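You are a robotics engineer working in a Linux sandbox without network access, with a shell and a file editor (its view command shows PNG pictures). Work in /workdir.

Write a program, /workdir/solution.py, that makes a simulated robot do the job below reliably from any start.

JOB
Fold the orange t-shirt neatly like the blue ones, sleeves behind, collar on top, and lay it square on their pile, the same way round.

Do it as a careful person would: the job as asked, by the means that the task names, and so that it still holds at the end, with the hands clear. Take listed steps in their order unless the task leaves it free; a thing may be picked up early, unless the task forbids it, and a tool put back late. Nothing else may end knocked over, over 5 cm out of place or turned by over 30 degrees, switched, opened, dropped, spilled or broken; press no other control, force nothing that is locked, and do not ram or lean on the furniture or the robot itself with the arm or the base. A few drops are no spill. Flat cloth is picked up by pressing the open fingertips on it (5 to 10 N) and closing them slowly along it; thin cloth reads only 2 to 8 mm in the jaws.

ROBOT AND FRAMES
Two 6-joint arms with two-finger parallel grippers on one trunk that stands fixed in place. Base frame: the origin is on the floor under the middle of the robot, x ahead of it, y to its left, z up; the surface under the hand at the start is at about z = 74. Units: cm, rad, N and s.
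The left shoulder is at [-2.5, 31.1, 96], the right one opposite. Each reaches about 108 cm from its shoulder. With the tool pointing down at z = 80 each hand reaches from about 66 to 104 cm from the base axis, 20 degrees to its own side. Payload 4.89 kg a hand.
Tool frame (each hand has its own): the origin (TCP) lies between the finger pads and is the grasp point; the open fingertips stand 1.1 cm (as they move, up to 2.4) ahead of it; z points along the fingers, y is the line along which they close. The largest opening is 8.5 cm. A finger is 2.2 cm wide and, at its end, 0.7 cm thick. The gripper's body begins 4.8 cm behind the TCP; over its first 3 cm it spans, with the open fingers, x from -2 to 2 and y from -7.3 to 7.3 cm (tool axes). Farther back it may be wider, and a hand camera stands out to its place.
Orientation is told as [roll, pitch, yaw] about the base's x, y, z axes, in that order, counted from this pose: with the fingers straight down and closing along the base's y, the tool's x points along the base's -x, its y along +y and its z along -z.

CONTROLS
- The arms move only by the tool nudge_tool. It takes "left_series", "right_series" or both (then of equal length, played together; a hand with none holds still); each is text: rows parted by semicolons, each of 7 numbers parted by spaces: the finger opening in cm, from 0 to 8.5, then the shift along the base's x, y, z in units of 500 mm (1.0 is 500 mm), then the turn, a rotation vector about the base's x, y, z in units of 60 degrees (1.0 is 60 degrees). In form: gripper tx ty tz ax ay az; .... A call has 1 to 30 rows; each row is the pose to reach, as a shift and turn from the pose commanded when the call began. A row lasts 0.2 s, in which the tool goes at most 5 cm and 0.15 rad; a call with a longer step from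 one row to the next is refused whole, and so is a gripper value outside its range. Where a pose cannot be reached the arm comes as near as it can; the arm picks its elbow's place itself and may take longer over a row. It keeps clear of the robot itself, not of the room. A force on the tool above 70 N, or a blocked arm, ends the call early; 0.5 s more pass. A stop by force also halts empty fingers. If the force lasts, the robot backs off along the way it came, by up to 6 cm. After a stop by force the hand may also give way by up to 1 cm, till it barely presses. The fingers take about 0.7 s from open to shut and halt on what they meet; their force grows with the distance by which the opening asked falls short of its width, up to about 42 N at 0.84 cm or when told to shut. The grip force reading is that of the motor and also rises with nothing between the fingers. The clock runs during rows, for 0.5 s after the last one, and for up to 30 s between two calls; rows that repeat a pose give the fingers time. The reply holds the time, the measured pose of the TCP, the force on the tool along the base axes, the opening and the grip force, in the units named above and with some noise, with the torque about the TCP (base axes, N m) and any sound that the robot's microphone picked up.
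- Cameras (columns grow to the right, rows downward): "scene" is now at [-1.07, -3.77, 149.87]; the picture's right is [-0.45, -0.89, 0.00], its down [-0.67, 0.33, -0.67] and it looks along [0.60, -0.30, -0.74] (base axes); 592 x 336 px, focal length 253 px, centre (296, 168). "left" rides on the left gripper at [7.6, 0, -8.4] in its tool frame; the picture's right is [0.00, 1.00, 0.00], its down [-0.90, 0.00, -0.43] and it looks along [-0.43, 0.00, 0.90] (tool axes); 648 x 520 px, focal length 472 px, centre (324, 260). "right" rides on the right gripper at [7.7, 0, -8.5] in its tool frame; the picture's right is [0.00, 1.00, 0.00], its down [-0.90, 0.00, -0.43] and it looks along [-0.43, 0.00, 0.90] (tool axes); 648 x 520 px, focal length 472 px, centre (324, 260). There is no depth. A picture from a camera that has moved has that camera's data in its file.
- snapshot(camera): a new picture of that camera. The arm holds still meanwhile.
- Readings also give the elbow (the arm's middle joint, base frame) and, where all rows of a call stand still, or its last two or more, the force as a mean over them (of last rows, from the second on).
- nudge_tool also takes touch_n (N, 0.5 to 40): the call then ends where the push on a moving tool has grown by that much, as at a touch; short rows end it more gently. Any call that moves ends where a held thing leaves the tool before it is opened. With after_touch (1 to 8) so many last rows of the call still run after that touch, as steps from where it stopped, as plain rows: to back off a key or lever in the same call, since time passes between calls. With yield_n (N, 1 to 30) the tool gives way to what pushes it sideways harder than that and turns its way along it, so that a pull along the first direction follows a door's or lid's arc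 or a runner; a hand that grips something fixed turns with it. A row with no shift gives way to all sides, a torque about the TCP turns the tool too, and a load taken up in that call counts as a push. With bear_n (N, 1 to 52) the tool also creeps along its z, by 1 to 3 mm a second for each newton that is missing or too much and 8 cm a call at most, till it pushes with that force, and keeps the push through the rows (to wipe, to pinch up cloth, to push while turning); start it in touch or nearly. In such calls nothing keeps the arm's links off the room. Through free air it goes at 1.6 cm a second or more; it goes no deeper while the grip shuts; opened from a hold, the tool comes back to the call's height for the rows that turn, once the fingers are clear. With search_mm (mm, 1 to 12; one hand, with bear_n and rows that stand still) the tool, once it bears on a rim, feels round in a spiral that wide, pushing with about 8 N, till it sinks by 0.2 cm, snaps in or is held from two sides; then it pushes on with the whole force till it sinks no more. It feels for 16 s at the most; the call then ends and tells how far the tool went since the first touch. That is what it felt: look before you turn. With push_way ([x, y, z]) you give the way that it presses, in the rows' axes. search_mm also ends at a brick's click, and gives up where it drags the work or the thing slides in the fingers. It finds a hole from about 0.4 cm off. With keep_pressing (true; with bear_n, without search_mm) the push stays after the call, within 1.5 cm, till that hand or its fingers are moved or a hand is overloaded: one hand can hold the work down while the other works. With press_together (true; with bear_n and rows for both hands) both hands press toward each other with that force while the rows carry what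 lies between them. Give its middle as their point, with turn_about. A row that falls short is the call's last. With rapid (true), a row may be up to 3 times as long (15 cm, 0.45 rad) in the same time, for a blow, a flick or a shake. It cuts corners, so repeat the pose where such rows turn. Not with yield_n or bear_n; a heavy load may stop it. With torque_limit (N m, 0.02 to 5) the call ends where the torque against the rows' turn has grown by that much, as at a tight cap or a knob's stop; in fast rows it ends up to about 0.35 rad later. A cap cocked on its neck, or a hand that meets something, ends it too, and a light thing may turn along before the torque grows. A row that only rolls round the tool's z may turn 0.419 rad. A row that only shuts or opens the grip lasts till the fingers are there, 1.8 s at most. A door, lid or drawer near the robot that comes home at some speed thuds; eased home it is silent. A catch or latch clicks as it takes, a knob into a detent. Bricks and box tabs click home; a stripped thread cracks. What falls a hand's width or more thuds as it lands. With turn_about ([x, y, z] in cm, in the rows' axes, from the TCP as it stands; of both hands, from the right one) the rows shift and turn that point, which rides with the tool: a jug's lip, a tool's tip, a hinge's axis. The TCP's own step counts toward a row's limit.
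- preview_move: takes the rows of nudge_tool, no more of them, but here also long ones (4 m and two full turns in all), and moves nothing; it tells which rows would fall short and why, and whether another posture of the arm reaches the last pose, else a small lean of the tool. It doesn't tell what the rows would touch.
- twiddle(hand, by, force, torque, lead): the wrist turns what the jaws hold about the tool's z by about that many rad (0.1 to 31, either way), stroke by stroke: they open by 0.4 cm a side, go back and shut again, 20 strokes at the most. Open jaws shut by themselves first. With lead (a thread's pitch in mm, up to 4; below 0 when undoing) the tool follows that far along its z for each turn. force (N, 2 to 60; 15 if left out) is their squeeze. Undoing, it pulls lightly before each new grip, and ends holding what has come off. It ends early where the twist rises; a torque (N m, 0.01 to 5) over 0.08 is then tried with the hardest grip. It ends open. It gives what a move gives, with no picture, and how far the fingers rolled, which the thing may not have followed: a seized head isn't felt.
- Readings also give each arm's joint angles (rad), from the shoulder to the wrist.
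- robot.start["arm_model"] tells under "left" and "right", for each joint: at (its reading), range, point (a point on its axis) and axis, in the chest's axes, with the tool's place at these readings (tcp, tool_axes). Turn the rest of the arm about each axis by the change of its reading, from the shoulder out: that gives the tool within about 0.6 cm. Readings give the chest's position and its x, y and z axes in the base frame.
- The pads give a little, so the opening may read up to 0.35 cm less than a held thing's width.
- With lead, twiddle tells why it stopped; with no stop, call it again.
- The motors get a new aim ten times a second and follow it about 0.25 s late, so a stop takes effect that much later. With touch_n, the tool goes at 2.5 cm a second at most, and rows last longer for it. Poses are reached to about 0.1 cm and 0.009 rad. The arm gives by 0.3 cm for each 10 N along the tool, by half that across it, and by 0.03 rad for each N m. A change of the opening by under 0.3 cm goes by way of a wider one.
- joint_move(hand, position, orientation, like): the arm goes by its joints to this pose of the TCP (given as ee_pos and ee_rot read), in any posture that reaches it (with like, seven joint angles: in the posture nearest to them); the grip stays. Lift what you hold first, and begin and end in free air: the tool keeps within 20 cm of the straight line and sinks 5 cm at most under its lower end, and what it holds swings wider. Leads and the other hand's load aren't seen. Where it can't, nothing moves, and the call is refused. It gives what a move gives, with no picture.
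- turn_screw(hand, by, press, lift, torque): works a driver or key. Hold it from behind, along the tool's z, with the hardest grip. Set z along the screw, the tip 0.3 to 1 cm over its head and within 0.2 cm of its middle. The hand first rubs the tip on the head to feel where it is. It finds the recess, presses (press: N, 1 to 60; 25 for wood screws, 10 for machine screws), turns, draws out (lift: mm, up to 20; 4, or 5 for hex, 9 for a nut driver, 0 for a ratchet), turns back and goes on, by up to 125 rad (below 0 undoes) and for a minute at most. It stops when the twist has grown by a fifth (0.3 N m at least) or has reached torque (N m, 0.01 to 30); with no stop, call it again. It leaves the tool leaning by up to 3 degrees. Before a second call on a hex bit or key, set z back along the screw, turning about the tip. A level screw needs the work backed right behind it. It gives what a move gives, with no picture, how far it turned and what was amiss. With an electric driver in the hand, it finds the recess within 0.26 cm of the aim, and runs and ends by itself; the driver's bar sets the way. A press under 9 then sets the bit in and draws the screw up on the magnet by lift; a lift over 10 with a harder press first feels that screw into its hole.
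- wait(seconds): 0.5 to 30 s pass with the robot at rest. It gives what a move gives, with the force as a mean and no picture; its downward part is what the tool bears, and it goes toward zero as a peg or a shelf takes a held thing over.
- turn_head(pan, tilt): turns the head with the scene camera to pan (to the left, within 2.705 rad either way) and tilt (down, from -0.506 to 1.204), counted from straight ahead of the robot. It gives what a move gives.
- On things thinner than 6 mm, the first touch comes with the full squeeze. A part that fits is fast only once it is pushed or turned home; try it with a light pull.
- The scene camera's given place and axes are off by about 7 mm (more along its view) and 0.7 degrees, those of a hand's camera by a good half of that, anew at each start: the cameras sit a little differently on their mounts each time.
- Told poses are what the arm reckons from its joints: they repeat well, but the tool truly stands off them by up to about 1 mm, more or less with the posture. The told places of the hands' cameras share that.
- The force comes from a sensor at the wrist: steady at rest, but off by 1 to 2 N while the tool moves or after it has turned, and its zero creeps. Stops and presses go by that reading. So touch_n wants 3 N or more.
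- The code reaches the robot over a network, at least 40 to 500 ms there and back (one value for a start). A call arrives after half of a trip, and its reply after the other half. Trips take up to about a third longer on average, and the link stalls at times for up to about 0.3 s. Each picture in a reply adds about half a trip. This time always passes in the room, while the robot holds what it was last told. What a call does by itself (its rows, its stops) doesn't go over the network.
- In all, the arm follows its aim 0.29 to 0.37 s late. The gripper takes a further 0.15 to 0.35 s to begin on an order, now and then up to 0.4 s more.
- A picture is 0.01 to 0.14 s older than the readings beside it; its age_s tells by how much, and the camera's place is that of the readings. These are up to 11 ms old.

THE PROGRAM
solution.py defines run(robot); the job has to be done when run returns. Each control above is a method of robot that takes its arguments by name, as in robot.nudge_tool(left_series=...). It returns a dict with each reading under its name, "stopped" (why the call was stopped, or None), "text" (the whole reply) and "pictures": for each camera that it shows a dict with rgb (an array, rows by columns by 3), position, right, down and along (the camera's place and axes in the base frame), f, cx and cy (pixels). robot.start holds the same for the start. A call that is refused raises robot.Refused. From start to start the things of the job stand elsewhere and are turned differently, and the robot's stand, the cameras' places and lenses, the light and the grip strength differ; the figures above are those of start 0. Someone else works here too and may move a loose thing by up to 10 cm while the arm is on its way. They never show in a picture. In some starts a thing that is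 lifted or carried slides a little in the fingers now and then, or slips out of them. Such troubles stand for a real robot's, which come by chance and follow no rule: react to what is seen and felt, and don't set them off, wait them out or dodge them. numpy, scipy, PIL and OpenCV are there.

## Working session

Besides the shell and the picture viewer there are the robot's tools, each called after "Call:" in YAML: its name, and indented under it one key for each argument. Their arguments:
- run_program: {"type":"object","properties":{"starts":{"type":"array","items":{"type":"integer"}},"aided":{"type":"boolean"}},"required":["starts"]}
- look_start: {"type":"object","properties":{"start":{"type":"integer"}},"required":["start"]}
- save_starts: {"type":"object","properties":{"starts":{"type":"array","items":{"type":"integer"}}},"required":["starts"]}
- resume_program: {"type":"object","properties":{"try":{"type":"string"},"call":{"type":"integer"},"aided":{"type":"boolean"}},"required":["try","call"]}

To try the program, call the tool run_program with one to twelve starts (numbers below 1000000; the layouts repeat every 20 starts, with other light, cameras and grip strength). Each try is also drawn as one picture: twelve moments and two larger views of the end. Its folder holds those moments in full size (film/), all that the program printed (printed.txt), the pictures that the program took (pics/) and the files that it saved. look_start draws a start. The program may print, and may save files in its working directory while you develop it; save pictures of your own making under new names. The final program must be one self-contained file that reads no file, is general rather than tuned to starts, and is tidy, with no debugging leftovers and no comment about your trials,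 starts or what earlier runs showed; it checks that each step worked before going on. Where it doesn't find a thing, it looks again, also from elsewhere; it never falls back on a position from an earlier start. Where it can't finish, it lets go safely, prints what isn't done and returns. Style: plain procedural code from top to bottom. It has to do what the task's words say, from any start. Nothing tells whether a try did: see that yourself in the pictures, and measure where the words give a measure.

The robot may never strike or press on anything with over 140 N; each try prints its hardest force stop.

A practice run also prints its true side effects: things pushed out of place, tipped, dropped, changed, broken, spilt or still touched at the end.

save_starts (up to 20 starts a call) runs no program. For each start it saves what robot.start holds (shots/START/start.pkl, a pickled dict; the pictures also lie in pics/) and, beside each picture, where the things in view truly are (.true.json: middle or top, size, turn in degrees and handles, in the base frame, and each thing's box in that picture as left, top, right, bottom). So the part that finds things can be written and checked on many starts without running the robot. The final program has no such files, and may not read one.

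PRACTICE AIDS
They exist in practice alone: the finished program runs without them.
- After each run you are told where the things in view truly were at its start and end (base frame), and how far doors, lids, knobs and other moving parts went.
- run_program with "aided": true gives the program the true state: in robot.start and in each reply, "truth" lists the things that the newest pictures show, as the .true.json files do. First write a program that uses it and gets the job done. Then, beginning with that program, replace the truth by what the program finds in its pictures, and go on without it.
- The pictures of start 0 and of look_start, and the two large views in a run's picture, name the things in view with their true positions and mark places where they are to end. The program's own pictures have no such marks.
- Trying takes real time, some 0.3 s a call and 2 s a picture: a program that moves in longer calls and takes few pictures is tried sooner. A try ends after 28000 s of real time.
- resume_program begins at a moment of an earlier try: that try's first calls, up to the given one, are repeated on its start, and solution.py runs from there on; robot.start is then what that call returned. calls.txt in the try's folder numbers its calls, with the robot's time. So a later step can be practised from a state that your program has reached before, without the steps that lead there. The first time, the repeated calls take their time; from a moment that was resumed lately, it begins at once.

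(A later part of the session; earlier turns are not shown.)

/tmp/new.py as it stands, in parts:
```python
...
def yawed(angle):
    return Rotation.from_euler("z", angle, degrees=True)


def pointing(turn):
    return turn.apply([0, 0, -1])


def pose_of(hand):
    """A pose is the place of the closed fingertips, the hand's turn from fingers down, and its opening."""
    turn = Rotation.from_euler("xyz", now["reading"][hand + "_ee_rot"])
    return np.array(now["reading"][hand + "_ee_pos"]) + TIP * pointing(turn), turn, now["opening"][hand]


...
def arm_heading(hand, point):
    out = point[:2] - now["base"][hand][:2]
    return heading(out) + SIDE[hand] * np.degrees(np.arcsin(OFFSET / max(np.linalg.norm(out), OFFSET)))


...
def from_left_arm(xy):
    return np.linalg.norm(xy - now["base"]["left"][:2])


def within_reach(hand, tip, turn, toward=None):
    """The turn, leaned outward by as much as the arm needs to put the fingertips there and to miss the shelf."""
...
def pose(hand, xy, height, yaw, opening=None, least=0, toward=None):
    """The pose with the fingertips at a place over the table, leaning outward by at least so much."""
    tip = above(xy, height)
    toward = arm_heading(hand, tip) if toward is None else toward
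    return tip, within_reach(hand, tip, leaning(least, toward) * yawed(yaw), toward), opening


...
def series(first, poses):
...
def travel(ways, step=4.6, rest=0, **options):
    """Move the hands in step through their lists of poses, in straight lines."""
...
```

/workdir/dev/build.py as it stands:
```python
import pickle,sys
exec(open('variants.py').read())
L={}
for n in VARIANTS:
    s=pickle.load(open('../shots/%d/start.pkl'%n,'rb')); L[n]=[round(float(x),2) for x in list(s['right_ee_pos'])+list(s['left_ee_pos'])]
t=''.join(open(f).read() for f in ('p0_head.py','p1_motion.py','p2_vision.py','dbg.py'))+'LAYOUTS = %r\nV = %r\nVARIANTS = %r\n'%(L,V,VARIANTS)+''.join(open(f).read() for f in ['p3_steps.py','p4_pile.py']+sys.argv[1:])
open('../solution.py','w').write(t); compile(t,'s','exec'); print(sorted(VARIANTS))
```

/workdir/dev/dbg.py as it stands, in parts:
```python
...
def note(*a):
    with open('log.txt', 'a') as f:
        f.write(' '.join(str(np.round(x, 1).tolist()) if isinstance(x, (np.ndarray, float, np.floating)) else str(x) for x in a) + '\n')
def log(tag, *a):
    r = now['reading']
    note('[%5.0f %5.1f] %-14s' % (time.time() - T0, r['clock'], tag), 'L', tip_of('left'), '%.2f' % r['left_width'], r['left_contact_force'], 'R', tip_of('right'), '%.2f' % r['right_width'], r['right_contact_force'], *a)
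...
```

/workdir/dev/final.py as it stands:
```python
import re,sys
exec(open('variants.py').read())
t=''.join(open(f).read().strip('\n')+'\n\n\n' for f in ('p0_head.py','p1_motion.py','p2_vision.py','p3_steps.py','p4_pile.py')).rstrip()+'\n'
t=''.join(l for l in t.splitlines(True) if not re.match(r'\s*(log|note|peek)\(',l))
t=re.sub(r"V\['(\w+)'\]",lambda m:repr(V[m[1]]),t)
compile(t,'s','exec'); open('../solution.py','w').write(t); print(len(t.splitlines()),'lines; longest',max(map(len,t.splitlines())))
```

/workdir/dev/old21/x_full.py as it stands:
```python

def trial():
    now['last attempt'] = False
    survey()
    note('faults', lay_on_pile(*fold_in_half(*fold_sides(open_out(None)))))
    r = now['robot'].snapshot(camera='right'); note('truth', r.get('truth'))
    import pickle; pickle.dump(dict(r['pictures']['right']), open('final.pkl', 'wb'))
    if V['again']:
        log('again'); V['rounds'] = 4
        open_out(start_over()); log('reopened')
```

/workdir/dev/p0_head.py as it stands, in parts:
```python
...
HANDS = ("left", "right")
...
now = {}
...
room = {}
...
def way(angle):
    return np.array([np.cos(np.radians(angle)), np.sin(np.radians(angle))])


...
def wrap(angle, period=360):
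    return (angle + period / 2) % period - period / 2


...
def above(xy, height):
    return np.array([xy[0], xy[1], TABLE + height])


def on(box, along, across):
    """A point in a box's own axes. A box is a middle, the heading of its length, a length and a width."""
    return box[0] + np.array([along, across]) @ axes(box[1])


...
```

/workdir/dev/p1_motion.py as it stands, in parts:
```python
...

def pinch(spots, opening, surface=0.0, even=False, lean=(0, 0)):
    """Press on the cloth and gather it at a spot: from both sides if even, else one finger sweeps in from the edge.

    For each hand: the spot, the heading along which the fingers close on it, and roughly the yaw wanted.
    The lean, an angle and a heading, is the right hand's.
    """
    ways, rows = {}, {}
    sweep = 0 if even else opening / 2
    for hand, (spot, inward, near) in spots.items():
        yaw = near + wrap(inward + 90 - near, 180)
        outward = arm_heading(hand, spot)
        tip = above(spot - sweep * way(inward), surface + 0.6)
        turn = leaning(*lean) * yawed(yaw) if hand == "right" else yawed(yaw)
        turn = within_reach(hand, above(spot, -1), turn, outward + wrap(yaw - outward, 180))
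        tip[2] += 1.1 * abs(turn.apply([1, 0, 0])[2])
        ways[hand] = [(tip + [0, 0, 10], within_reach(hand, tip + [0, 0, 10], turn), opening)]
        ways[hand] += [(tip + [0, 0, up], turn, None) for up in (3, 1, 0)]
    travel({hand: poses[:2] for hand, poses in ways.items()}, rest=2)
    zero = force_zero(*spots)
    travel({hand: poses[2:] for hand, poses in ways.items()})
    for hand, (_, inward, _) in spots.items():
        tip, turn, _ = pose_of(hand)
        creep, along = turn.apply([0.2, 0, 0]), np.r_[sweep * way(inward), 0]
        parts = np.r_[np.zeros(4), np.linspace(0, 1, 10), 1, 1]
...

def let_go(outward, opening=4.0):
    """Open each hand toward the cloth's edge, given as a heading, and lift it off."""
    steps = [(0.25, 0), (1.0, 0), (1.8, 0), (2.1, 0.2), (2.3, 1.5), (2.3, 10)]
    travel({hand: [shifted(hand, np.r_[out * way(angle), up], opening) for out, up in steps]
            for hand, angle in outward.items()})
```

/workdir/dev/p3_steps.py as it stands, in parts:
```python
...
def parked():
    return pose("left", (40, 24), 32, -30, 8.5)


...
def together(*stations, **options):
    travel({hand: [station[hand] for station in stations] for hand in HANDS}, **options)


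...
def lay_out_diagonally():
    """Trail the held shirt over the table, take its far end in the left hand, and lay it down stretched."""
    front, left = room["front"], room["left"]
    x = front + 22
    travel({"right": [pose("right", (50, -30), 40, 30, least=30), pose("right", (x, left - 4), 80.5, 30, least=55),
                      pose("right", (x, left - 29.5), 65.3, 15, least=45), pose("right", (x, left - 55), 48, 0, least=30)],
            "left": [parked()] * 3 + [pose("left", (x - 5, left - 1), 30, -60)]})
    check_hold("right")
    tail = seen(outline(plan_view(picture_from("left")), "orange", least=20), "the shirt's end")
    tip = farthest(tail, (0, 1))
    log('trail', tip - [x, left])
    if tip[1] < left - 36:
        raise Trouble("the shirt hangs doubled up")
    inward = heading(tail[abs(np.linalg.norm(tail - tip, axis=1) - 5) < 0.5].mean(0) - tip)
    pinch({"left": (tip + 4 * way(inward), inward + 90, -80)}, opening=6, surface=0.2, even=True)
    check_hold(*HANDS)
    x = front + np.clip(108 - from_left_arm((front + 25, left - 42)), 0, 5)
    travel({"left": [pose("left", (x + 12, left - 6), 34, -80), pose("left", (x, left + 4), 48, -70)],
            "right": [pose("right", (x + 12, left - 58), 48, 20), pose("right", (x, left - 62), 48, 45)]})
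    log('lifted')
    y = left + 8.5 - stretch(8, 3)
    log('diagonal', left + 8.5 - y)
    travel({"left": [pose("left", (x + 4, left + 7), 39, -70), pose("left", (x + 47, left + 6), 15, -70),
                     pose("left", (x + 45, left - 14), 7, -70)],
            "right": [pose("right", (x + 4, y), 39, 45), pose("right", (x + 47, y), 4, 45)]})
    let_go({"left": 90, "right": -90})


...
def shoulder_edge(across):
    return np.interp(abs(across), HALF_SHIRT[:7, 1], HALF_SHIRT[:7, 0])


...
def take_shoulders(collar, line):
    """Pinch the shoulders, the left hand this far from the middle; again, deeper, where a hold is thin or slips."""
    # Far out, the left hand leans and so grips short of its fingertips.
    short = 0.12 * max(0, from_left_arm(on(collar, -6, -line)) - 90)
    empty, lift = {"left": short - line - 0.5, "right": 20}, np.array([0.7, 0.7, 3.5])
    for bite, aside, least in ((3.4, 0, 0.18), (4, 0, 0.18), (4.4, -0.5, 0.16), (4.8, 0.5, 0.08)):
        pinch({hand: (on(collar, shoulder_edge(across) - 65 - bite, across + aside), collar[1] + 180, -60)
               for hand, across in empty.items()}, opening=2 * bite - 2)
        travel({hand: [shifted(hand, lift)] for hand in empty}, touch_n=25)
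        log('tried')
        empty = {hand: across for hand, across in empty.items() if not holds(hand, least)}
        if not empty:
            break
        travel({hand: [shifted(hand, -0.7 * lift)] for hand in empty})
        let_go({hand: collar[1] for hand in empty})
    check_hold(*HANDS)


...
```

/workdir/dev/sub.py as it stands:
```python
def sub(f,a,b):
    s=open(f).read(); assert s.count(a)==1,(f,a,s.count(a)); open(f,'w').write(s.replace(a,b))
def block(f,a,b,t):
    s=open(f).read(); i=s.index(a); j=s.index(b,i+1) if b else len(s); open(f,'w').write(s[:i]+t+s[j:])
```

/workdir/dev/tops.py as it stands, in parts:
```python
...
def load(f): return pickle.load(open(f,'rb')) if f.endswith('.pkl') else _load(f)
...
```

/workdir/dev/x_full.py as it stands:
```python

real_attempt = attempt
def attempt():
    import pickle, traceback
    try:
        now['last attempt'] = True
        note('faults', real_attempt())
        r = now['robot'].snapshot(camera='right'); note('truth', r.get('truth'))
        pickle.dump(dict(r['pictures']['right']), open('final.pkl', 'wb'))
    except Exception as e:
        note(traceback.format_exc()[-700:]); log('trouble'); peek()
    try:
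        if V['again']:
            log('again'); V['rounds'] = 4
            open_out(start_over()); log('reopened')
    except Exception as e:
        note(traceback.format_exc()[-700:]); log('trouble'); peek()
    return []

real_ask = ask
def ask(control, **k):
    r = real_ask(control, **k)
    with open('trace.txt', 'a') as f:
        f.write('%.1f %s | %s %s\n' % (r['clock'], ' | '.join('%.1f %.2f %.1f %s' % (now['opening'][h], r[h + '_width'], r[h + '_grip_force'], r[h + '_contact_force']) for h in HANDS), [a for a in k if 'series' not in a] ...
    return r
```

View /workdir/runs/034_start149/film.png

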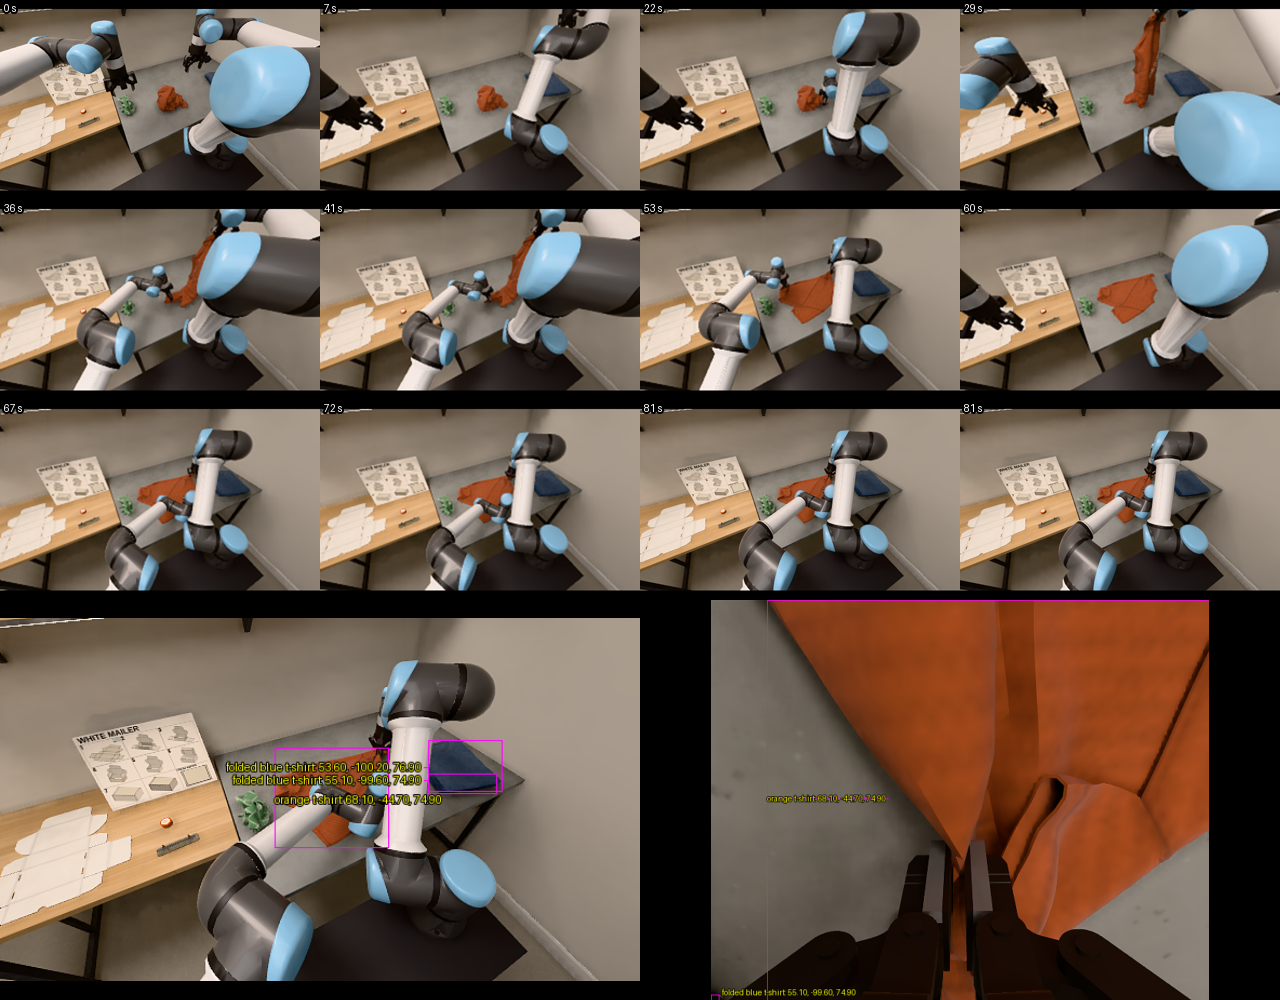

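```bash
cd /workdir; python3 - <<'E'
import glob,re,numpy as np
rows=[]
for f in sorted(glob.glob('runs/0[123]*_start*/log.txt')):
    L=open(f).read().splitlines()
    idx=[i for i,l in enumerate(L) if re.match(r'\[.*?\] collar',l)]
    if len(idx)<2: continue
    seq=[]
    for l in L[idx[1]+1:]:
        m=re.match(r'\[.*?\] (\S+(?: \S+)?)\s+L \[(.*?)\] (\S+) \[.*?\] R \[(.*?)\] (\S+)',l)
        if m:
            seq.append((m[1],eval(m[2]),float(m[3])))
            if m[1] in('strip','trouble'): break
    if not seq or seq[0][0]!='pinch': continue
    d=np.hypot(seq[0][1][0]-6,seq[0][1][1]-42)
    rows.append((d,f[5:-8],seq[0][1],' '.join('%s:%.2f'%(s[0],s[2]) for s in seq)))
for r in sorted(rows)[-32:]: print('%.1f'%r[0],*r[1:])
print(len(rows))
E
cd dev; cat > x_pv2.py <<'E'

def run(robot):
    start = robot.start
    now.update(robot=robot, reading=start, opening={hand: 8.5 for hand in HANDS},
               base={hand: np.add(start["chest position"], start["arm_model"][hand]["point"][0]) for hand in HANDS})
    room["shelf"] = 87
    together({"left": pose("left", (47, -40), 22, -48, 6), "right": pose("right", (72.7, -72.4), 22, -48, 6)})
    travel({"right": [pose("right", (72.7, -72.4), 3.4, -48, 6)]})
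    for yaw in (-48, -58, -68):
        for L in ((48.6, -54.3), (46.2, -55)):
            for h in (0.6, 3, 6, 11.3):
                try:
                    turn = within_reach("left", above(np.array(L), max(h - 2, -1)), yawed(yaw), yaw)
                    rows = [pose("left", (52, -48), 8, yaw, 6), (above(np.array(L), h), turn, 6)]
                    r = robot.preview_move(left_series=series(pose_of("left"), rows))
                    note(yaw, L, h, np.degrees(np.arccos(-pointing(turn)[2])), r['text'][:260].replace('\n', ' '))
                except Exception as e:
                    note(yaw, L, h, e)
E
python3 build.py x_pv2.py
```

```text
95.5 034_start146 (59.7, -37.0, 74.4) pinch:0.29 tried:0.29 hung:0.29 hem:0.29 pinch:0.29 span:0.23 snapped:0.23 strip:8.51
95.8 029_start40 (57.2, -39.0, 74.4) pinch:0.39 tried:0.39 hung:0.36 hem:0.36 pinch:0.36 span:0.36 snapped:0.33 strip:8.52
95.9 029_start58 (50.3, -43.0, 74.3) pinch:0.67 tried:0.61 hung:0.40 hem:0.40 pinch:0.40 span:0.40 snapped:0.40 strip:8.51
96.0 028_start53 (64.6, -34.1, 74.5) pinch:0.53 tried:0.53 hung:0.48 hem:0.48 pinch:0.48 pinch:0.48 span:0.48 snapped:0.32 strip:8.51
96.5 029_start53 (65.9, -33.7, 74.5) pinch:0.60 tried:0.55 hung:0.32 hem:0.32 pinch:0.32 span:0.32 snapped:0.32 strip:8.51
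96.6 027_start72 (55.0, -41.2, 74.4) pinch:0.20 tried:0.20 hung:0.20 hem:0.20 pinch:0.20 span:0.24 snapped:0.20 strip:8.52
96.6 029_start55 (59.0, -38.8, 74.3) pinch:0.27 tried:0.27 hung:0.27 hem:0.27 pinch:0.27 span:0.24 snapped:0.24 strip:8.52
96.9 023_start40 (57.9, -39.8, 74.4) pinch:0.36 tried:0.36 hung:0.33 hem:0.33 hung:0.33 hem:0.33 hem:0.33 pinch:0.33 span:0.33 strip:8.52
97.1 028_start40 (55.8, -41.3, 74.5) pinch:0.51 tried:0.51 hung:0.48 hem:0.48 pinch:0.48 pinch:0.48 span:0.51 snapped:0.33 strip:8.52
97.1 028_start52 (54.0, -42.4, 74.5) pinch:0.16 tried:3.96 pinch:0.24 tried:0.24 hung:0.24 hem:0.24 pinch:0.24 span:0.24 snapped:0.24 strip:8.53
97.3 027_start62 (60.8, -38.4, 74.5) pinch:0.44 tried:0.20 hung:0.20 hem:0.20 pinch:0.20 span:0.20 snapped:0.20 strip:8.53
97.3 027_start74 (61.4, -38.0, 74.5) pinch:0.20 tried:0.20 hung:0.20 hem:0.20 pinch:0.20 span:0.25 snapped:0.20 strip:8.47
97.6 027_start78 (48.9, -45.7, 74.6) pinch:0.39 tried:0.23 hung:0.23 hem:0.23 pinch:0.23 span:0.23 snapped:0.23 strip:8.46
98.0 023_start52 (52.3, -44.4, 74.5) pinch:0.52 tried:0.20 hung:0.20 hem:0.20 hung:0.20 hem:0.20 hem:0.20 pinch:0.20 span:0.20 strip:8.53
98.1 029_start52 (52.9, -44.2, 74.5) pinch:0.20 tried:0.16 trouble:0.08
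98.4 023_start59 (63.4, -37.9, 74.5) pinch:0.37 tried:0.37 hung:0.37 hem:0.37 hung:0.37 hem:0.37 hem:0.37 pinch:0.37 span:0.39 strip:8.49
98.5 027_start52 (52.9, -44.6, 74.6) pinch:0.56 tried:0.20 hung:0.20 hem:0.20 pinch:0.20 span:0.20 snapped:0.20 strip:8.53
98.7 034_start142 (59.3, -41.1, 74.5) pinch:0.24 tried:0.24 hung:0.24 hem:0.24 pinch:0.24 span:0.20 snapped:0.20 strip:8.52
98.8 027_start73 (64.2, -37.9, 74.4) pinch:0.23 tried:0.23 hung:0.23 hem:0.23 pinch:0.23 span:0.23 snapped:0.23 strip:8.52
99.1 028_start42 (58.0, -42.4, 74.6) pinch:0.14 tried:4.05 pinch:0.00 tried:4.01 pinch:0.27 tried:0.27 hung:0.27 hem:0.27 pinch:0.27 span:0.31 snapped:0.27 strip:8.53
99.2 034_start151 (49.3, -47.2, 74.6) pinch:0.27 tried:0.27 hung:0.27 hem:0.27 pinch:0.27 span:0.31 snapped:0.27 strip:8.50
100.6 027_start79 (61.7, -41.8, 74.6) pinch:0.20 tried:0.20 hung:0.20 hem:0.20 pinch:0.20 span:0.20 snapped:0.20 strip:8.52
101.0 029_start42 (59.2, -43.9, 74.6) pinch:0.24 tried:0.24 hung:0.24 hem:0.24 pinch:0.24 span:0.24 snapped:0.24 strip:8.53
101.1 023_start42 (58.3, -44.5, 74.6) pinch:0.27 tried:0.24 hung:0.24 hem:0.24 hung:0.24 hem:0.24 hem:0.24 pinch:0.24 span:0.24 strip:8.53
101.5 027_start54 (60.5, -43.6, 74.4) pinch:0.55 tried:0.55 hung:0.32 hem:0.32 pinch:0.32 span:0.36 snapped:0.32 strip:8.51
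101.6 023_start55 (56.4, -46.2, 74.6) pinch:0.24 tried:0.24 hung:0.20 hem:0.20 hung:0.20 hem:0.20 hem:0.20 pinch:0.20 span:0.20 strip:8.52
101.6 028_start55 (55.8, -46.6, 74.7) pinch:0.36 tried:0.20 hung:0.20 hem:0.20 pinch:0.20 span:0.20 snapped:0.20 strip:8.48
102.0 028_start54 (60.6, -44.2, 74.5) pinch:0.44 tried:0.32 hung:0.29 hem:0.29 pinch:0.29 pinch:0.29 span:0.29 snapped:0.29 strip:8.51
102.0 029_start54 (60.6, -44.2, 74.5) pinch:0.25 tried:0.21 hung:0.21 hem:0.21 pinch:0.21 span:0.25 snapped:0.21 strip:8.51
102.8 023_start54 (60.0, -45.5, 74.5) pinch:0.47 tried:0.29 hung:0.29 hem:0.29 hung:0.29 hem:0.29 hem:0.29 pinch:0.29 span:0.29 strip:8.51
103.8 027_start75 (55.1, -49.5, 74.7) pinch:0.53 tried:0.28 hung:0.25 hem:0.25 pinch:0.25 span:0.25 snapped:0.25 strip:8.53
105.3 034_start149 (48.6, -54.3, 74.9) pinch:0.18 tried:0.18 trouble:5.99
68
[]
```

Call:
run_program:
  starts: [149]
  aided: true

```text
start 149: the program crashed; ended at 4 s after 2 calls; force stops 0; side effects: none; picture: runs/035_start149/film.png
truly, at the start (base frame, cm): orange t-shirt middle [56.2, -40.0, 78.4], its own corners (two of the hem, then the upper outer ends) [[47.0, -38.2, 74.4], [57.8, -38.4, 74.2], [45.0, -50.2, 75.2], [51.3, -32.3, 74.1]], the middle of its top edge [66.0, -46.1, 74.4], 12% lying open; green rag middle [67.7, -7.4, 76.1], its own corners [[68.2, -1.3, 74.2], [59.5, -4.9, 74.2], [75.2, -5.3, 76.4], [77.9, -6.1, 74.1]], 24% lying open
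truly, at the end (base frame, cm): orange t-shirt middle [56.2, -40.0, 78.4], its own corners (two of the hem, then the upper outer ends) [[47.0, -38.2, 74.4], [57.8, -38.4, 74.2], [45.0, -50.2, 75.2], [51.3, -32.3, 74.1]], the middle of its top edge [66.0, -46.1, 74.4], 12% lying open; folded blue t-shirt middle [53.6, -100.2, 76.9], turned -105.0 degrees; folded blue t-shirt middle [55.1, -99.6, 74.9], turned -107.0 degrees; green rag middle [67.7, -7.4, 76.1], its own corners [[68.2, -1.3, 74.2], [59.5, -4.9, 74.2], [75.2, -5.3, 76.4], [77.9, -6.1, 74.1]], 24% lying open
Traceback (most recent call last):
  File "solution.py", line 1065, in run
    travel({"right": [pose("right", (72.7, -72.4), 3.4, -48, 6)]})
    ~~~~~~^^^^^^^^^^^^^^^^^^^^^^^^^^^^^^^^^^^^^^^^^^^^^^^^^^^^^^^^
  File "solution.py", line 199, in travel
    raise Trouble(f"the {hand} hand fell short")
<run_path>.Trouble: the right hand fell short
```

```bash
cd /workdir; cp dev/final_030.py solution.py; cat runs/035_start149/log.txt
```

```text
clock: 3.7 left_ee_pos: [46.67, -39.56, 98.35] left_ee_rot: [-0.024, -0.21, -0.836] left_contact_force: [-1.0, 0.4, -1.7] left_moment: [0.02, -0.13, 0.0] left_width: 6.03 left_grip_force: 0.1 left_joint angles: [0.962, 1.018, 0.0, 0.511, 1.74, 1.573, 0.122] left_elbow: [26.09, 12.0, 118.31] right_ee [72.7, -72.4, 77.4]
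```

```bash
cd /workdir/dev; cat > x_pv2.py <<'E'

def run(robot):
    start = robot.start
    now.update(robot=robot, reading=start, opening={hand: 8.5 for hand in HANDS},
               base={hand: np.add(start["chest position"], start["arm_model"][hand]["point"][0]) for hand in HANDS})
    room["shelf"] = 87
    together({"left": parked(), "right": pose("right", (38, -36), 70.6, 0, 8.5)})
    line = 11.75
    def rows_of(ways):
        got = {}
        global play
        keep, play = play, lambda rows, **k: got.update(rows)
        travel(ways, step=9, x=1); play = keep
        return got
    first = True
    for cx, cy, ang in ((50.9, -65.1, -138), (47, -65, -138), (55, -65, -138), (50.9, -68, -138), (50.9, -61, -138), (46, -61, -138), (44, -56, -138), (50.9, -65, -130), (50.9, -65, -146), (42, -52, -138)):
        collar = (np.array([cx, cy]), ang)
        short = 0.12 * max(0, from_left_arm(on(collar, -6, -line)) - 90)
        for bite in (3.4, 4.4):
            P = {}
            for hand, across in {"left": short - line - 0.5, "right": 20}.items():
                spot, inward, opening = on(collar, shoulder_edge(across) - 65 - bite, across), ang + 180, 2 * bite - 2
                yaw = -60 + wrap(inward + 150, 180); outward = arm_heading(hand, spot)
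                tip = above(spot - opening / 2 * way(inward), 0.6)
                turn = within_reach(hand, above(spot, -1), yawed(yaw), outward + wrap(yaw - outward, 180))
                tip[2] += 1.1 * abs(turn.apply([1, 0, 0])[2])
                P[hand] = [(tip + [0, 0, 10], within_reach(hand, tip + [0, 0, 10], turn), opening), (tip + [0, 0, 3], turn, None), (tip, turn, None), (above(spot + 0.7, 3.7), turn, None)]
            P["left"].append(pose("left", P["left"][-1][0][:2] + 2.3, 15, -110))
            t = P["right"][-1][0] + [2.3, 2.3, 11.5]; P["right"].append((t, within_reach("right", t, P["right"][-1][1]), None))
            rows = rows_of(P); n = len(rows["left"])
            idx = np.unique(np.linspace(0, n - 1, 30).round().astype(int))
            r = robot.preview_move(**{h + '_series': series(pose_of(h), [rows[h][i] for i in idx]) for h in HANDS})
            note(cx, cy, ang, bite, len(idx), P["left"][2][0], np.degrees(np.arccos(-pointing(P["left"][2][1])[2])), r['text'][:330].replace('\n', ' '))
E
python3 build.py x_pv2.py; python3 - <<'E'
import pickle,numpy as np
s=pickle.load(open('/workdir/shots/9/start.pkl','rb'))
for h in ('left','right'):
    m=s['arm_model'][h]; print(h,{k:np.round(v,2).tolist() for k,v in m.items()})
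E
```

```text
[]Traceback (most recent call last):
  File "<stdin>", line 4, in <module>
    return _wrapfunc(a, 'round', decimals=decimals, out=out)
    return _wrapit(obj, method, *args, **kwds)
    result = getattr(arr, method)(*args, **kwds)
numpy._core._exceptions._UFuncOutputCastingError: Cannot cast ufunc 'multiply' output from dtype('float64') to dtype('bool') with casting rule 'same_kind'
```

Call:
run_program:
  starts: [149]
  aided: true

```text
start 149: the program ran to its end; ended at 10 s after 21 calls; force stops 0; side effects: none; picture: runs/036_start149/film.png
truly, at the start (base frame, cm): orange t-shirt middle [56.2, -40.0, 78.4], its own corners (two of the hem, then the upper outer ends) [[47.0, -38.2, 74.4], [57.8, -38.4, 74.2], [45.0, -50.2, 75.2], [51.3, -32.3, 74.1]], the middle of its top edge [66.0, -46.1, 74.4], 12% lying open; green rag middle [67.7, -7.4, 76.1], its own corners [[68.2, -1.3, 74.2], [59.5, -4.9, 74.2], [75.2, -5.3, 76.4], [77.9, -6.1, 74.1]], 24% lying open
truly, at the end (base frame, cm): orange t-shirt middle [56.2, -40.0, 78.4], its own corners (two of the hem, then the upper outer ends) [[47.0, -38.2, 74.4], [57.8, -38.4, 74.2], [45.0, -50.2, 75.2], [51.3, -32.3, 74.1]], the middle of its top edge [66.0, -46.1, 74.4], 12% lying open; rusty roadside barrier middle [65.5, 21.3, 75.2], turned -86.0 degrees
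solution.py:1090: RuntimeWarning: invalid value encountered in arccos
  note(cx, cy, ang, bite, len(idx), P["left"][2][0], np.degrees(np.arccos(-pointing(P["left"][2][1])[2])), r['text'][:330].replace('\n', ' '))
```

```bash
cd /workdir; cp dev/final_030.py solution.py; cat runs/036_start149/log.txt
```

```text
50.9 -65.1 -138 3.4 21 [46.1, -55.0, 75.3] 40.0 every row is in reach
50.9 -65.1 -138 4.4 21 [46.1, -55.0, 75.3] 38.0 every row is in reach
47 -65 -138 3.4 21 [42.2, -54.7, 75.2] 32.0 left hand would fall short: row 10 (row 10: the arm would meet the other arm; short by 6.8 cm and 0.052 rad; another posture of the arm reaches the last pose) right hand would fall short: row 10 (row 10: the arm would meet the other arm; short by 5.4 cm and 0.052 rad; another posture of the arm reaches the last pose)
47 -65 -138 4.4 21 [42.2, -54.7, 75.2] 32.0 left hand would fall short: row 10 (row 10: the arm would meet the other arm; short by 6.8 cm and 0.052 rad; another posture of the arm reaches the last pose) right hand would fall short: row 10 (row 10: the arm would meet the other arm; short by 5.4 cm and 0.052 rad; another posture of the arm reaches the last pose)
55 -65 -138 3.4 21 [50.3, -55.1, 75.4] 48.0 every row is in reach
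55 -65 -138 4.4 21 [50.3, -55.1, 75.4] 48.0 every row is in reach
50.9 -68 -138 3.4 22 [46.2, -58.3, 75.4] 48.0 left hand would fall short: row 12, 13 (row 12: joint 3 at its end (1 is at the shoulder); short by 1.0 cm and 0.035 rad; another posture of the arm reaches the last pose)
50.9 -68 -138 4.4 22 [46.2, -58.3, 75.4] 48.0 left hand would fall short: row 12, 13 (row 12: joint 3 at its end (1 is at the shoulder); short by 1.0 cm and 0.035 rad; another posture of the arm reaches the last pose)
50.9 -61 -138 3.4 20 [46.0, -50.4, 75.0] 24.0 every row is in reach
50.9 -61 -138 4.4 20 [46.0, -50.4, 75.0] 22.0 every row is in reach
46 -61 -138 3.4 20 [41.0, -50.2, 74.9] 18.0 every row is in reach
46 -61 -138 4.4 20 [41.0, -50.2, 74.9] 16.0 every row is in reach
44 -56 -138 3.4 19 [38.9, -44.5, 74.6] 2.0 every row is in reach
44 -56 -138 4.4 19 [38.9, -44.5, 74.6] 2.0 every row is in reach
50.9 -65 -130 3.4 22 [44.8, -55.6, 75.4] 46.0 left hand would fall short: row 9, 10 (row 9: the arm would meet the other arm; short by 2.4 cm and 0.017 rad; another posture of the arm reaches the last pose) right hand would fall short: row 9, 10 (row 9: the arm would meet the other arm; short by 1.6 cm and 0.017 rad; another posture of the arm reaches the last pose)
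50.9 -65 -130 4.4 22 [44.8, -55.6, 75.3] 42.0 left hand would fall short: row 9, 10 (row 9: the arm would meet the other arm; short by 1.4 cm and 0.017 rad; another posture of the arm reaches the last pose) right hand would fall short: row 9, 10 (row 9: the arm would meet the other arm; short by 0.6 cm and 0.0 rad; another posture of the arm reaches the last pose)
50.9 -65 -146 3.4 20 [47.6, -54.4, 75.3] 38.0 every row is in reach
50.9 -65 -146 4.4 20 [47.6, -54.4, 75.3] 38.0 every row is in reach
42 -52 -138 3.4 19 [36.8, -40.2, 74.6] nan every row is in reach
42 -52 -138 4.4 19 [36.8, -40.2, 74.6] nan every row is in reach
```

```bash
cd /workdir; python3 - <<'E'
import glob,re,numpy as np
rows=[]
for f in sorted(glob.glob('runs/0[23]*_start*/log.txt')):
    L=open(f).read().splitlines()
    def tail(tag): return [l.split('] ',5)[-1] for l in L if re.match(r'\[.*?\] '+tag+' ',l)]
    try:
        s=tail('survey')[0].split(); d=float(tail('diagonal')[0]); c=tail('collar')[1]; t=tail('trail')[0]
    except Exception as e: continue
    xy=eval(c[:c.index(']')+1]); ang=float(c.split('] ')[1].split()[0]); F,left=float(s[0]),float(s[2])
    dl=[l for l in L if re.match(r'\[.*?\] diagonal ',l)][0]
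    rows.append((int(f.split('start')[1].split('/')[0])%20,f[5:8],F,left,d,round(xy[0]-F,1),round(xy[1]-left,1),round(xy[1]-(left+8.5-d),1),ang,xy))
for r in sorted(rows): print(*r)
E
```

```text
0 021 31.2 -3.2 71.5 17.2 -16.7 46.3 150.8 [48.4, -19.9]
0 023 31.2 -3.2 70.1 29.2 -49.3 12.3 -140.5 [60.4, -52.5]
0 028 31.2 -3.2 69.8 27.7 -50.7 10.6 -137.8 [58.9, -53.9]
0 029 31.2 -3.2 69.6 28.3 -48.5 12.6 -142.0 [59.5, -51.7]
0 034 30.0 -2.8 73.1 26.3 -49.9 14.7 -141.5 [56.3, -52.7]
1 028 31.6 1.2 73.1 27.3 -52.7 11.9 -138.3 [58.9, -51.5]
1 029 31.6 1.2 71.6 28.0 -50.2 12.9 -140.8 [59.6, -49.0]
1 034 32.0 1.8 70.6 27.7 -51.3 10.8 -137.3 [59.7, -49.5]
2 023 35.2 -3.8 75.8 25.4 -53.0 14.3 -141.0 [60.6, -56.8]
2 027 36.0 -2.6 70.5 27.3 -48.4 13.6 -141.4 [63.3, -51.0]
2 028 35.2 -3.8 72.5 25.6 -50.9 13.1 -139.5 [60.8, -54.7]
2 029 35.2 -3.8 73.9 26.7 -52.2 13.2 -138.8 [61.9, -56.0]
2 034 35.8 -3.6 71.0 26.0 -49.5 13.0 -140.1 [61.8, -53.1]
3 034 25.2 0.8 73.0 26.9 -49.7 14.8 -142.8 [52.1, -48.9]
4 021 20.6 1.4 75.5 29.8 -36.7 30.3 -48.3 [50.4, -35.3]
4 028 20.4 1.4 71.9 27.0 -48.7 14.7 -142.7 [47.4, -47.3]
4 029 20.6 1.4 71.9 26.0 -51.4 12.0 -137.7 [46.6, -50.0]
4 034 20.6 0.8 72.7 27.4 -50.0 14.2 -140.9 [48.0, -49.2]
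5 023 30.4 6.6 71.3 26.9 -49.2 13.6 -141.8 [57.3, -42.6]
5 027 30.6 7.6 68.5 28.6 -45.0 15.0 -146.0 [59.2, -37.4]
5 028 30.2 6.8 72.4 26.6 -51.6 12.3 -138.4 [56.8, -44.8]
5 029 30.4 6.6 71.3 26.2 -50.3 12.5 -140.2 [56.6, -43.7]
5 034 30.6 6.8 69.6 26.0 -49.6 11.5 -139.4 [56.6, -42.8]
6 021 35.6 1.2 71.6 58.0 -16.2 46.9 6.3 [93.6, -15.0]
6 034 35.8 1.4 71.5 26.6 -50.4 12.6 -139.0 [62.4, -49.0]
7 034 31.0 1.4 69.0 29.5 -46.5 14.0 -141.9 [60.5, -45.1]
8 021 20.0 1.6 73.3 26.6 -8.2 56.6 132.6 [46.6, -6.6]
8 023 20.2 1.6 73.9 26.1 -51.7 13.7 -141.3 [46.3, -50.1]
8 028 20.0 1.6 72.3 26.0 -50.5 13.3 -140.9 [46.0, -48.9]
8 029 20.2 1.6 73.4 26.9 -51.0 13.9 -141.2 [47.1, -49.4]
8 034 21.0 1.4 71.3 26.9 -50.2 12.6 -138.8 [47.9, -48.8]
9 034 30.0 -13.4 72.8 20.9 -51.7 12.6 -138.1 [50.9, -65.1]
10 021 26.0 -3.8 73.9 37.4 -55.5 9.9 -119.7 [63.4, -59.3]
10 034 25.4 -3.4 72.2 26.5 -51.4 12.3 -138.5 [51.9, -54.8]
11 034 25.2 -8.4 71.6 26.9 -50.6 12.5 -138.2 [52.1, -59.0]
12 023 29.8 -4.2 75.0 25.1 -53.0 13.5 -140.7 [54.9, -57.2]
12 027 29.8 -4.2 74.8 25.7 -53.1 13.2 -140.7 [55.5, -57.3]
12 027 30.4 -3.6 72.1 27.1 -50.3 13.3 -141.2 [57.5, -53.9]
12 028 29.8 -4.2 74.1 26.1 -51.1 14.5 -143.9 [55.9, -55.3]
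12 029 29.8 -4.2 75.0 25.7 -52.7 13.8 -141.3 [55.5, -56.9]
13 023 41.8 3.2 69.9 26.4 -49.1 12.3 -137.3 [68.2, -45.9]
13 027 40.2 1.6 72.2 27.2 -52.0 11.7 -137.3 [67.4, -50.4]
13 028 41.6 3.2 69.6 27.0 -49.8 11.3 -134.2 [68.6, -46.6]
13 029 41.6 3.2 70.4 27.8 -49.6 12.3 -137.4 [69.4, -46.4]
14 021 36.2 -3.2 75.2 44.2 -3.0 63.7 80.5 [80.4, -6.2]
14 023 36.2 -3.2 75.4 26.2 -54.4 12.5 -140.0 [62.4, -57.6]
14 027 36.2 -3.2 74.0 26.6 -52.7 12.8 -140.3 [62.8, -55.9]
14 027 36.6 -3.0 70.4 27.2 -47.4 14.5 -141.3 [63.8, -50.4]
14 028 36.2 -3.2 74.6 26.7 -53.3 12.8 -140.3 [62.9, -56.5]
14 029 36.4 -3.2 74.6 26.4 -53.3 12.8 -140.9 [62.8, -56.5]
15 023 35.2 -8.0 74.0 23.2 -50.7 14.8 -142.4 [58.4, -58.7]
15 027 35.6 -8.2 72.7 22.6 -53.0 11.2 -136.3 [58.2, -61.2]
15 028 35.2 -8.0 73.8 22.6 -51.1 14.2 -142.4 [57.8, -59.1]
15 029 35.2 -8.0 69.4 24.6 -43.8 17.1 -148.6 [59.8, -51.8]
16 023 27.4 0.6 69.3 28.9 -47.1 13.7 -143.5 [56.3, -46.5]
16 027 25.8 2.0 69.9 26.9 -49.6 11.8 -139.0 [52.7, -47.6]
16 028 27.0 0.6 72.7 29.0 -51.7 12.5 -139.1 [56.0, -51.1]
16 029 26.2 0.6 71.7 28.8 -49.8 13.4 -142.2 [55.0, -49.2]
17 021 25.4 1.8 74.0 45.8 -2.2 63.3 80.6 [71.2, -0.4]
17 023 25.4 1.8 72.6 26.7 -51.9 12.2 -137.7 [52.1, -50.1]
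17 027 26.0 0.6 70.8 28.4 -48.5 13.8 -143.4 [54.4, -47.9]
18 023 26.0 -3.6 71.3 27.4 -50.9 11.9 -139.1 [53.4, -54.5]
18 027 25.2 -4.0 76.5 25.8 -54.6 13.4 -143.0 [51.0, -58.6]
18 028 26.0 -3.6 70.2 26.8 -49.9 11.8 -139.8 [52.8, -53.5]
18 029 26.0 -3.6 72.4 27.2 -51.6 12.3 -138.5 [53.2, -55.2]
19 021 40.6 -2.8 70.4 42.4 -2.8 59.1 64.7 [83.0, -5.6]
19 023 40.4 -2.8 69.6 25.2 -47.6 13.5 -141.7 [65.6, -50.4]
19 027 40.2 -2.6 74.5 24.1 -52.1 13.9 -140.3 [64.3, -54.7]
```

```bash
cd /workdir/dev; cat > /tmp/e.py <<'E'
from sub import *
sub('p3_steps.py','''from_left_arm((front + 25, left - 42))''','''from_left_arm((front + 25, max(left - 42, -50)))''')
sub('p3_steps.py','''    travel({"left": [pose("left", (x + 4, left + 7), 39, -70), pose("left", (x + 47, left + 6), 15, -70),
                     pose("left", (x + 45, left - 14), 7, -70)],
            "right": [pose("right", (x + 4, y), 39, 45), pose("right", (x + 47, y), 4, 45)]})
''','''    # With the shirt any farther to the right, the arms would meet over its shoulders.
    shift = max(0, -72 - y)
    travel({"left": [pose("left", (x + 4, left + 7 + shift), 39, -70),
                     pose("left", (x + 47, left + 6 + 0.8 * shift), 15 + shift, -70),
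                     pose("left", (x + 45, left - 14), 7, -70)],
            "right": [pose("right", (x + 4, y + shift), 39, 45), pose("right", (x + 47, y + shift), 4, 45)]})
''')
sub('p1_motion.py','even=False, lean=(0, 0)):','even=False, lean=(0, 0), hover=10):')
sub('p1_motion.py','''[(tip + [0, 0, 10], within_reach(hand, tip + [0, 0, 10], turn), opening)]''','''[(tip + [0, 0, hover], within_reach(hand, tip + [0, 0, hover], turn), opening)]''')
sub('p1_motion.py','def let_go(outward, opening=4.0):','def let_go(outward, opening=4.0, hover=10):')
sub('p1_motion.py','(2.3, 1.5), (2.3, 10)]','(2.3, 1.5), (2.3, hover)]')
sub('p3_steps.py','''    empty, lift = {"left": short - line - 0.5, "right": 20}, np.array([0.7, 0.7, 3.5])''','''    empty, lift, hover = {"left": short - line - 0.5, "right": 20}, np.array([0.7, 0.7, 3.5]), 10''')
sub('p3_steps.py','opening=2 * bite - 2)','opening=2 * bite - 2, hover=hover)')
sub('p3_steps.py','''        let_go({hand: collar[1] for hand in empty})
''','''        hover = 4
        let_go({hand: collar[1] for hand in empty}, hover=hover)
''')
E
PYTHONPATH=. python3 /tmp/e.py; cat m2.py | head -30; python3 final.py; timeout 500 python3 m2.py 9 15 11 2>&1 | tail -30
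```

```text
from mock import *
import os,glob
for n in map(int,sys.argv[1:]):
    G={}; exec(open('../solution.py').read(),G); G['note']=lambda *a:print(a[0][-300:]) if 'File' in str(a[0]) else None; G.get('V',{})['again']=0
    G['peek']=lambda *a:None; G['follow_pile']=lambda v,p:p
    fo=G['faults_of']; G['faults_of']=lambda *a,**k: fo(*a,**k) and {}
    calls=[]
    G['find_print']=lambda v,b: b if calls else None
    r=max((sorted(glob.glob('../runs/%s_start%d/pics/*right.png'%k)) for k in (('010',n%20),('012',n%20),('013',n%20+20),('015',n%20+40))),key=lambda p:min(len(p),3))
    pics=[r[1],r[2],r[1],'../runs/005_start1/pics/008_left.png',shirt(G,(58,-48),130),'../runs/005_start1/pics/008_left.png',shirt(G,(58,-48),-140),shirt(G,(105,-30),2)]
    sp=G['strip_place']
    def onp(x,y,t):
        return lambda: (lambda g: shirt(G,G['on']((G['on'](g,x,y),g[1]+t),18,0),g[1]+t,14,29))(G['pile_box']())
    def place():
        calls.append(1)
        c,a=sp(); pics.extend([shirt(G,c,a,13.5),shirt(G,c-3*G['way'](a),a+2,14,28.5),r[2],r[2],onp(19,27,14),onp(14,16,3),onp(8,7,0),onp(0,0,0),onp(0,0,0),onp(0,0,0),onp(0,0,0),onp(0,0,0),onp(0,0,0)]); return c,a
    G['strip_place']=place
    print(n,end=' '); G['run'](Robot(n,pics,G))
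1014 lines; longest 126
9 The shirt lies folded on the pile.
15 The shirt lies folded on the pile.
11 The shirt lies folded on the pile.
```

```bash
cd /workdir/dev; cat > x_retake.py <<'E'

real_holds = holds
def holds(hand, least=0.08):
    if least == 0.18 and hand == 'left' and 'forced' not in now:
        now['forced'] = int(now['robot'].start['pictures']['scene']['rgb'].sum()) % 2
        note('forced', now['forced'])
        if now['forced']:
            return False
    return real_holds(hand, least)
E
python3 build.py x_full.py x_retake.py
```

```text
[]
```

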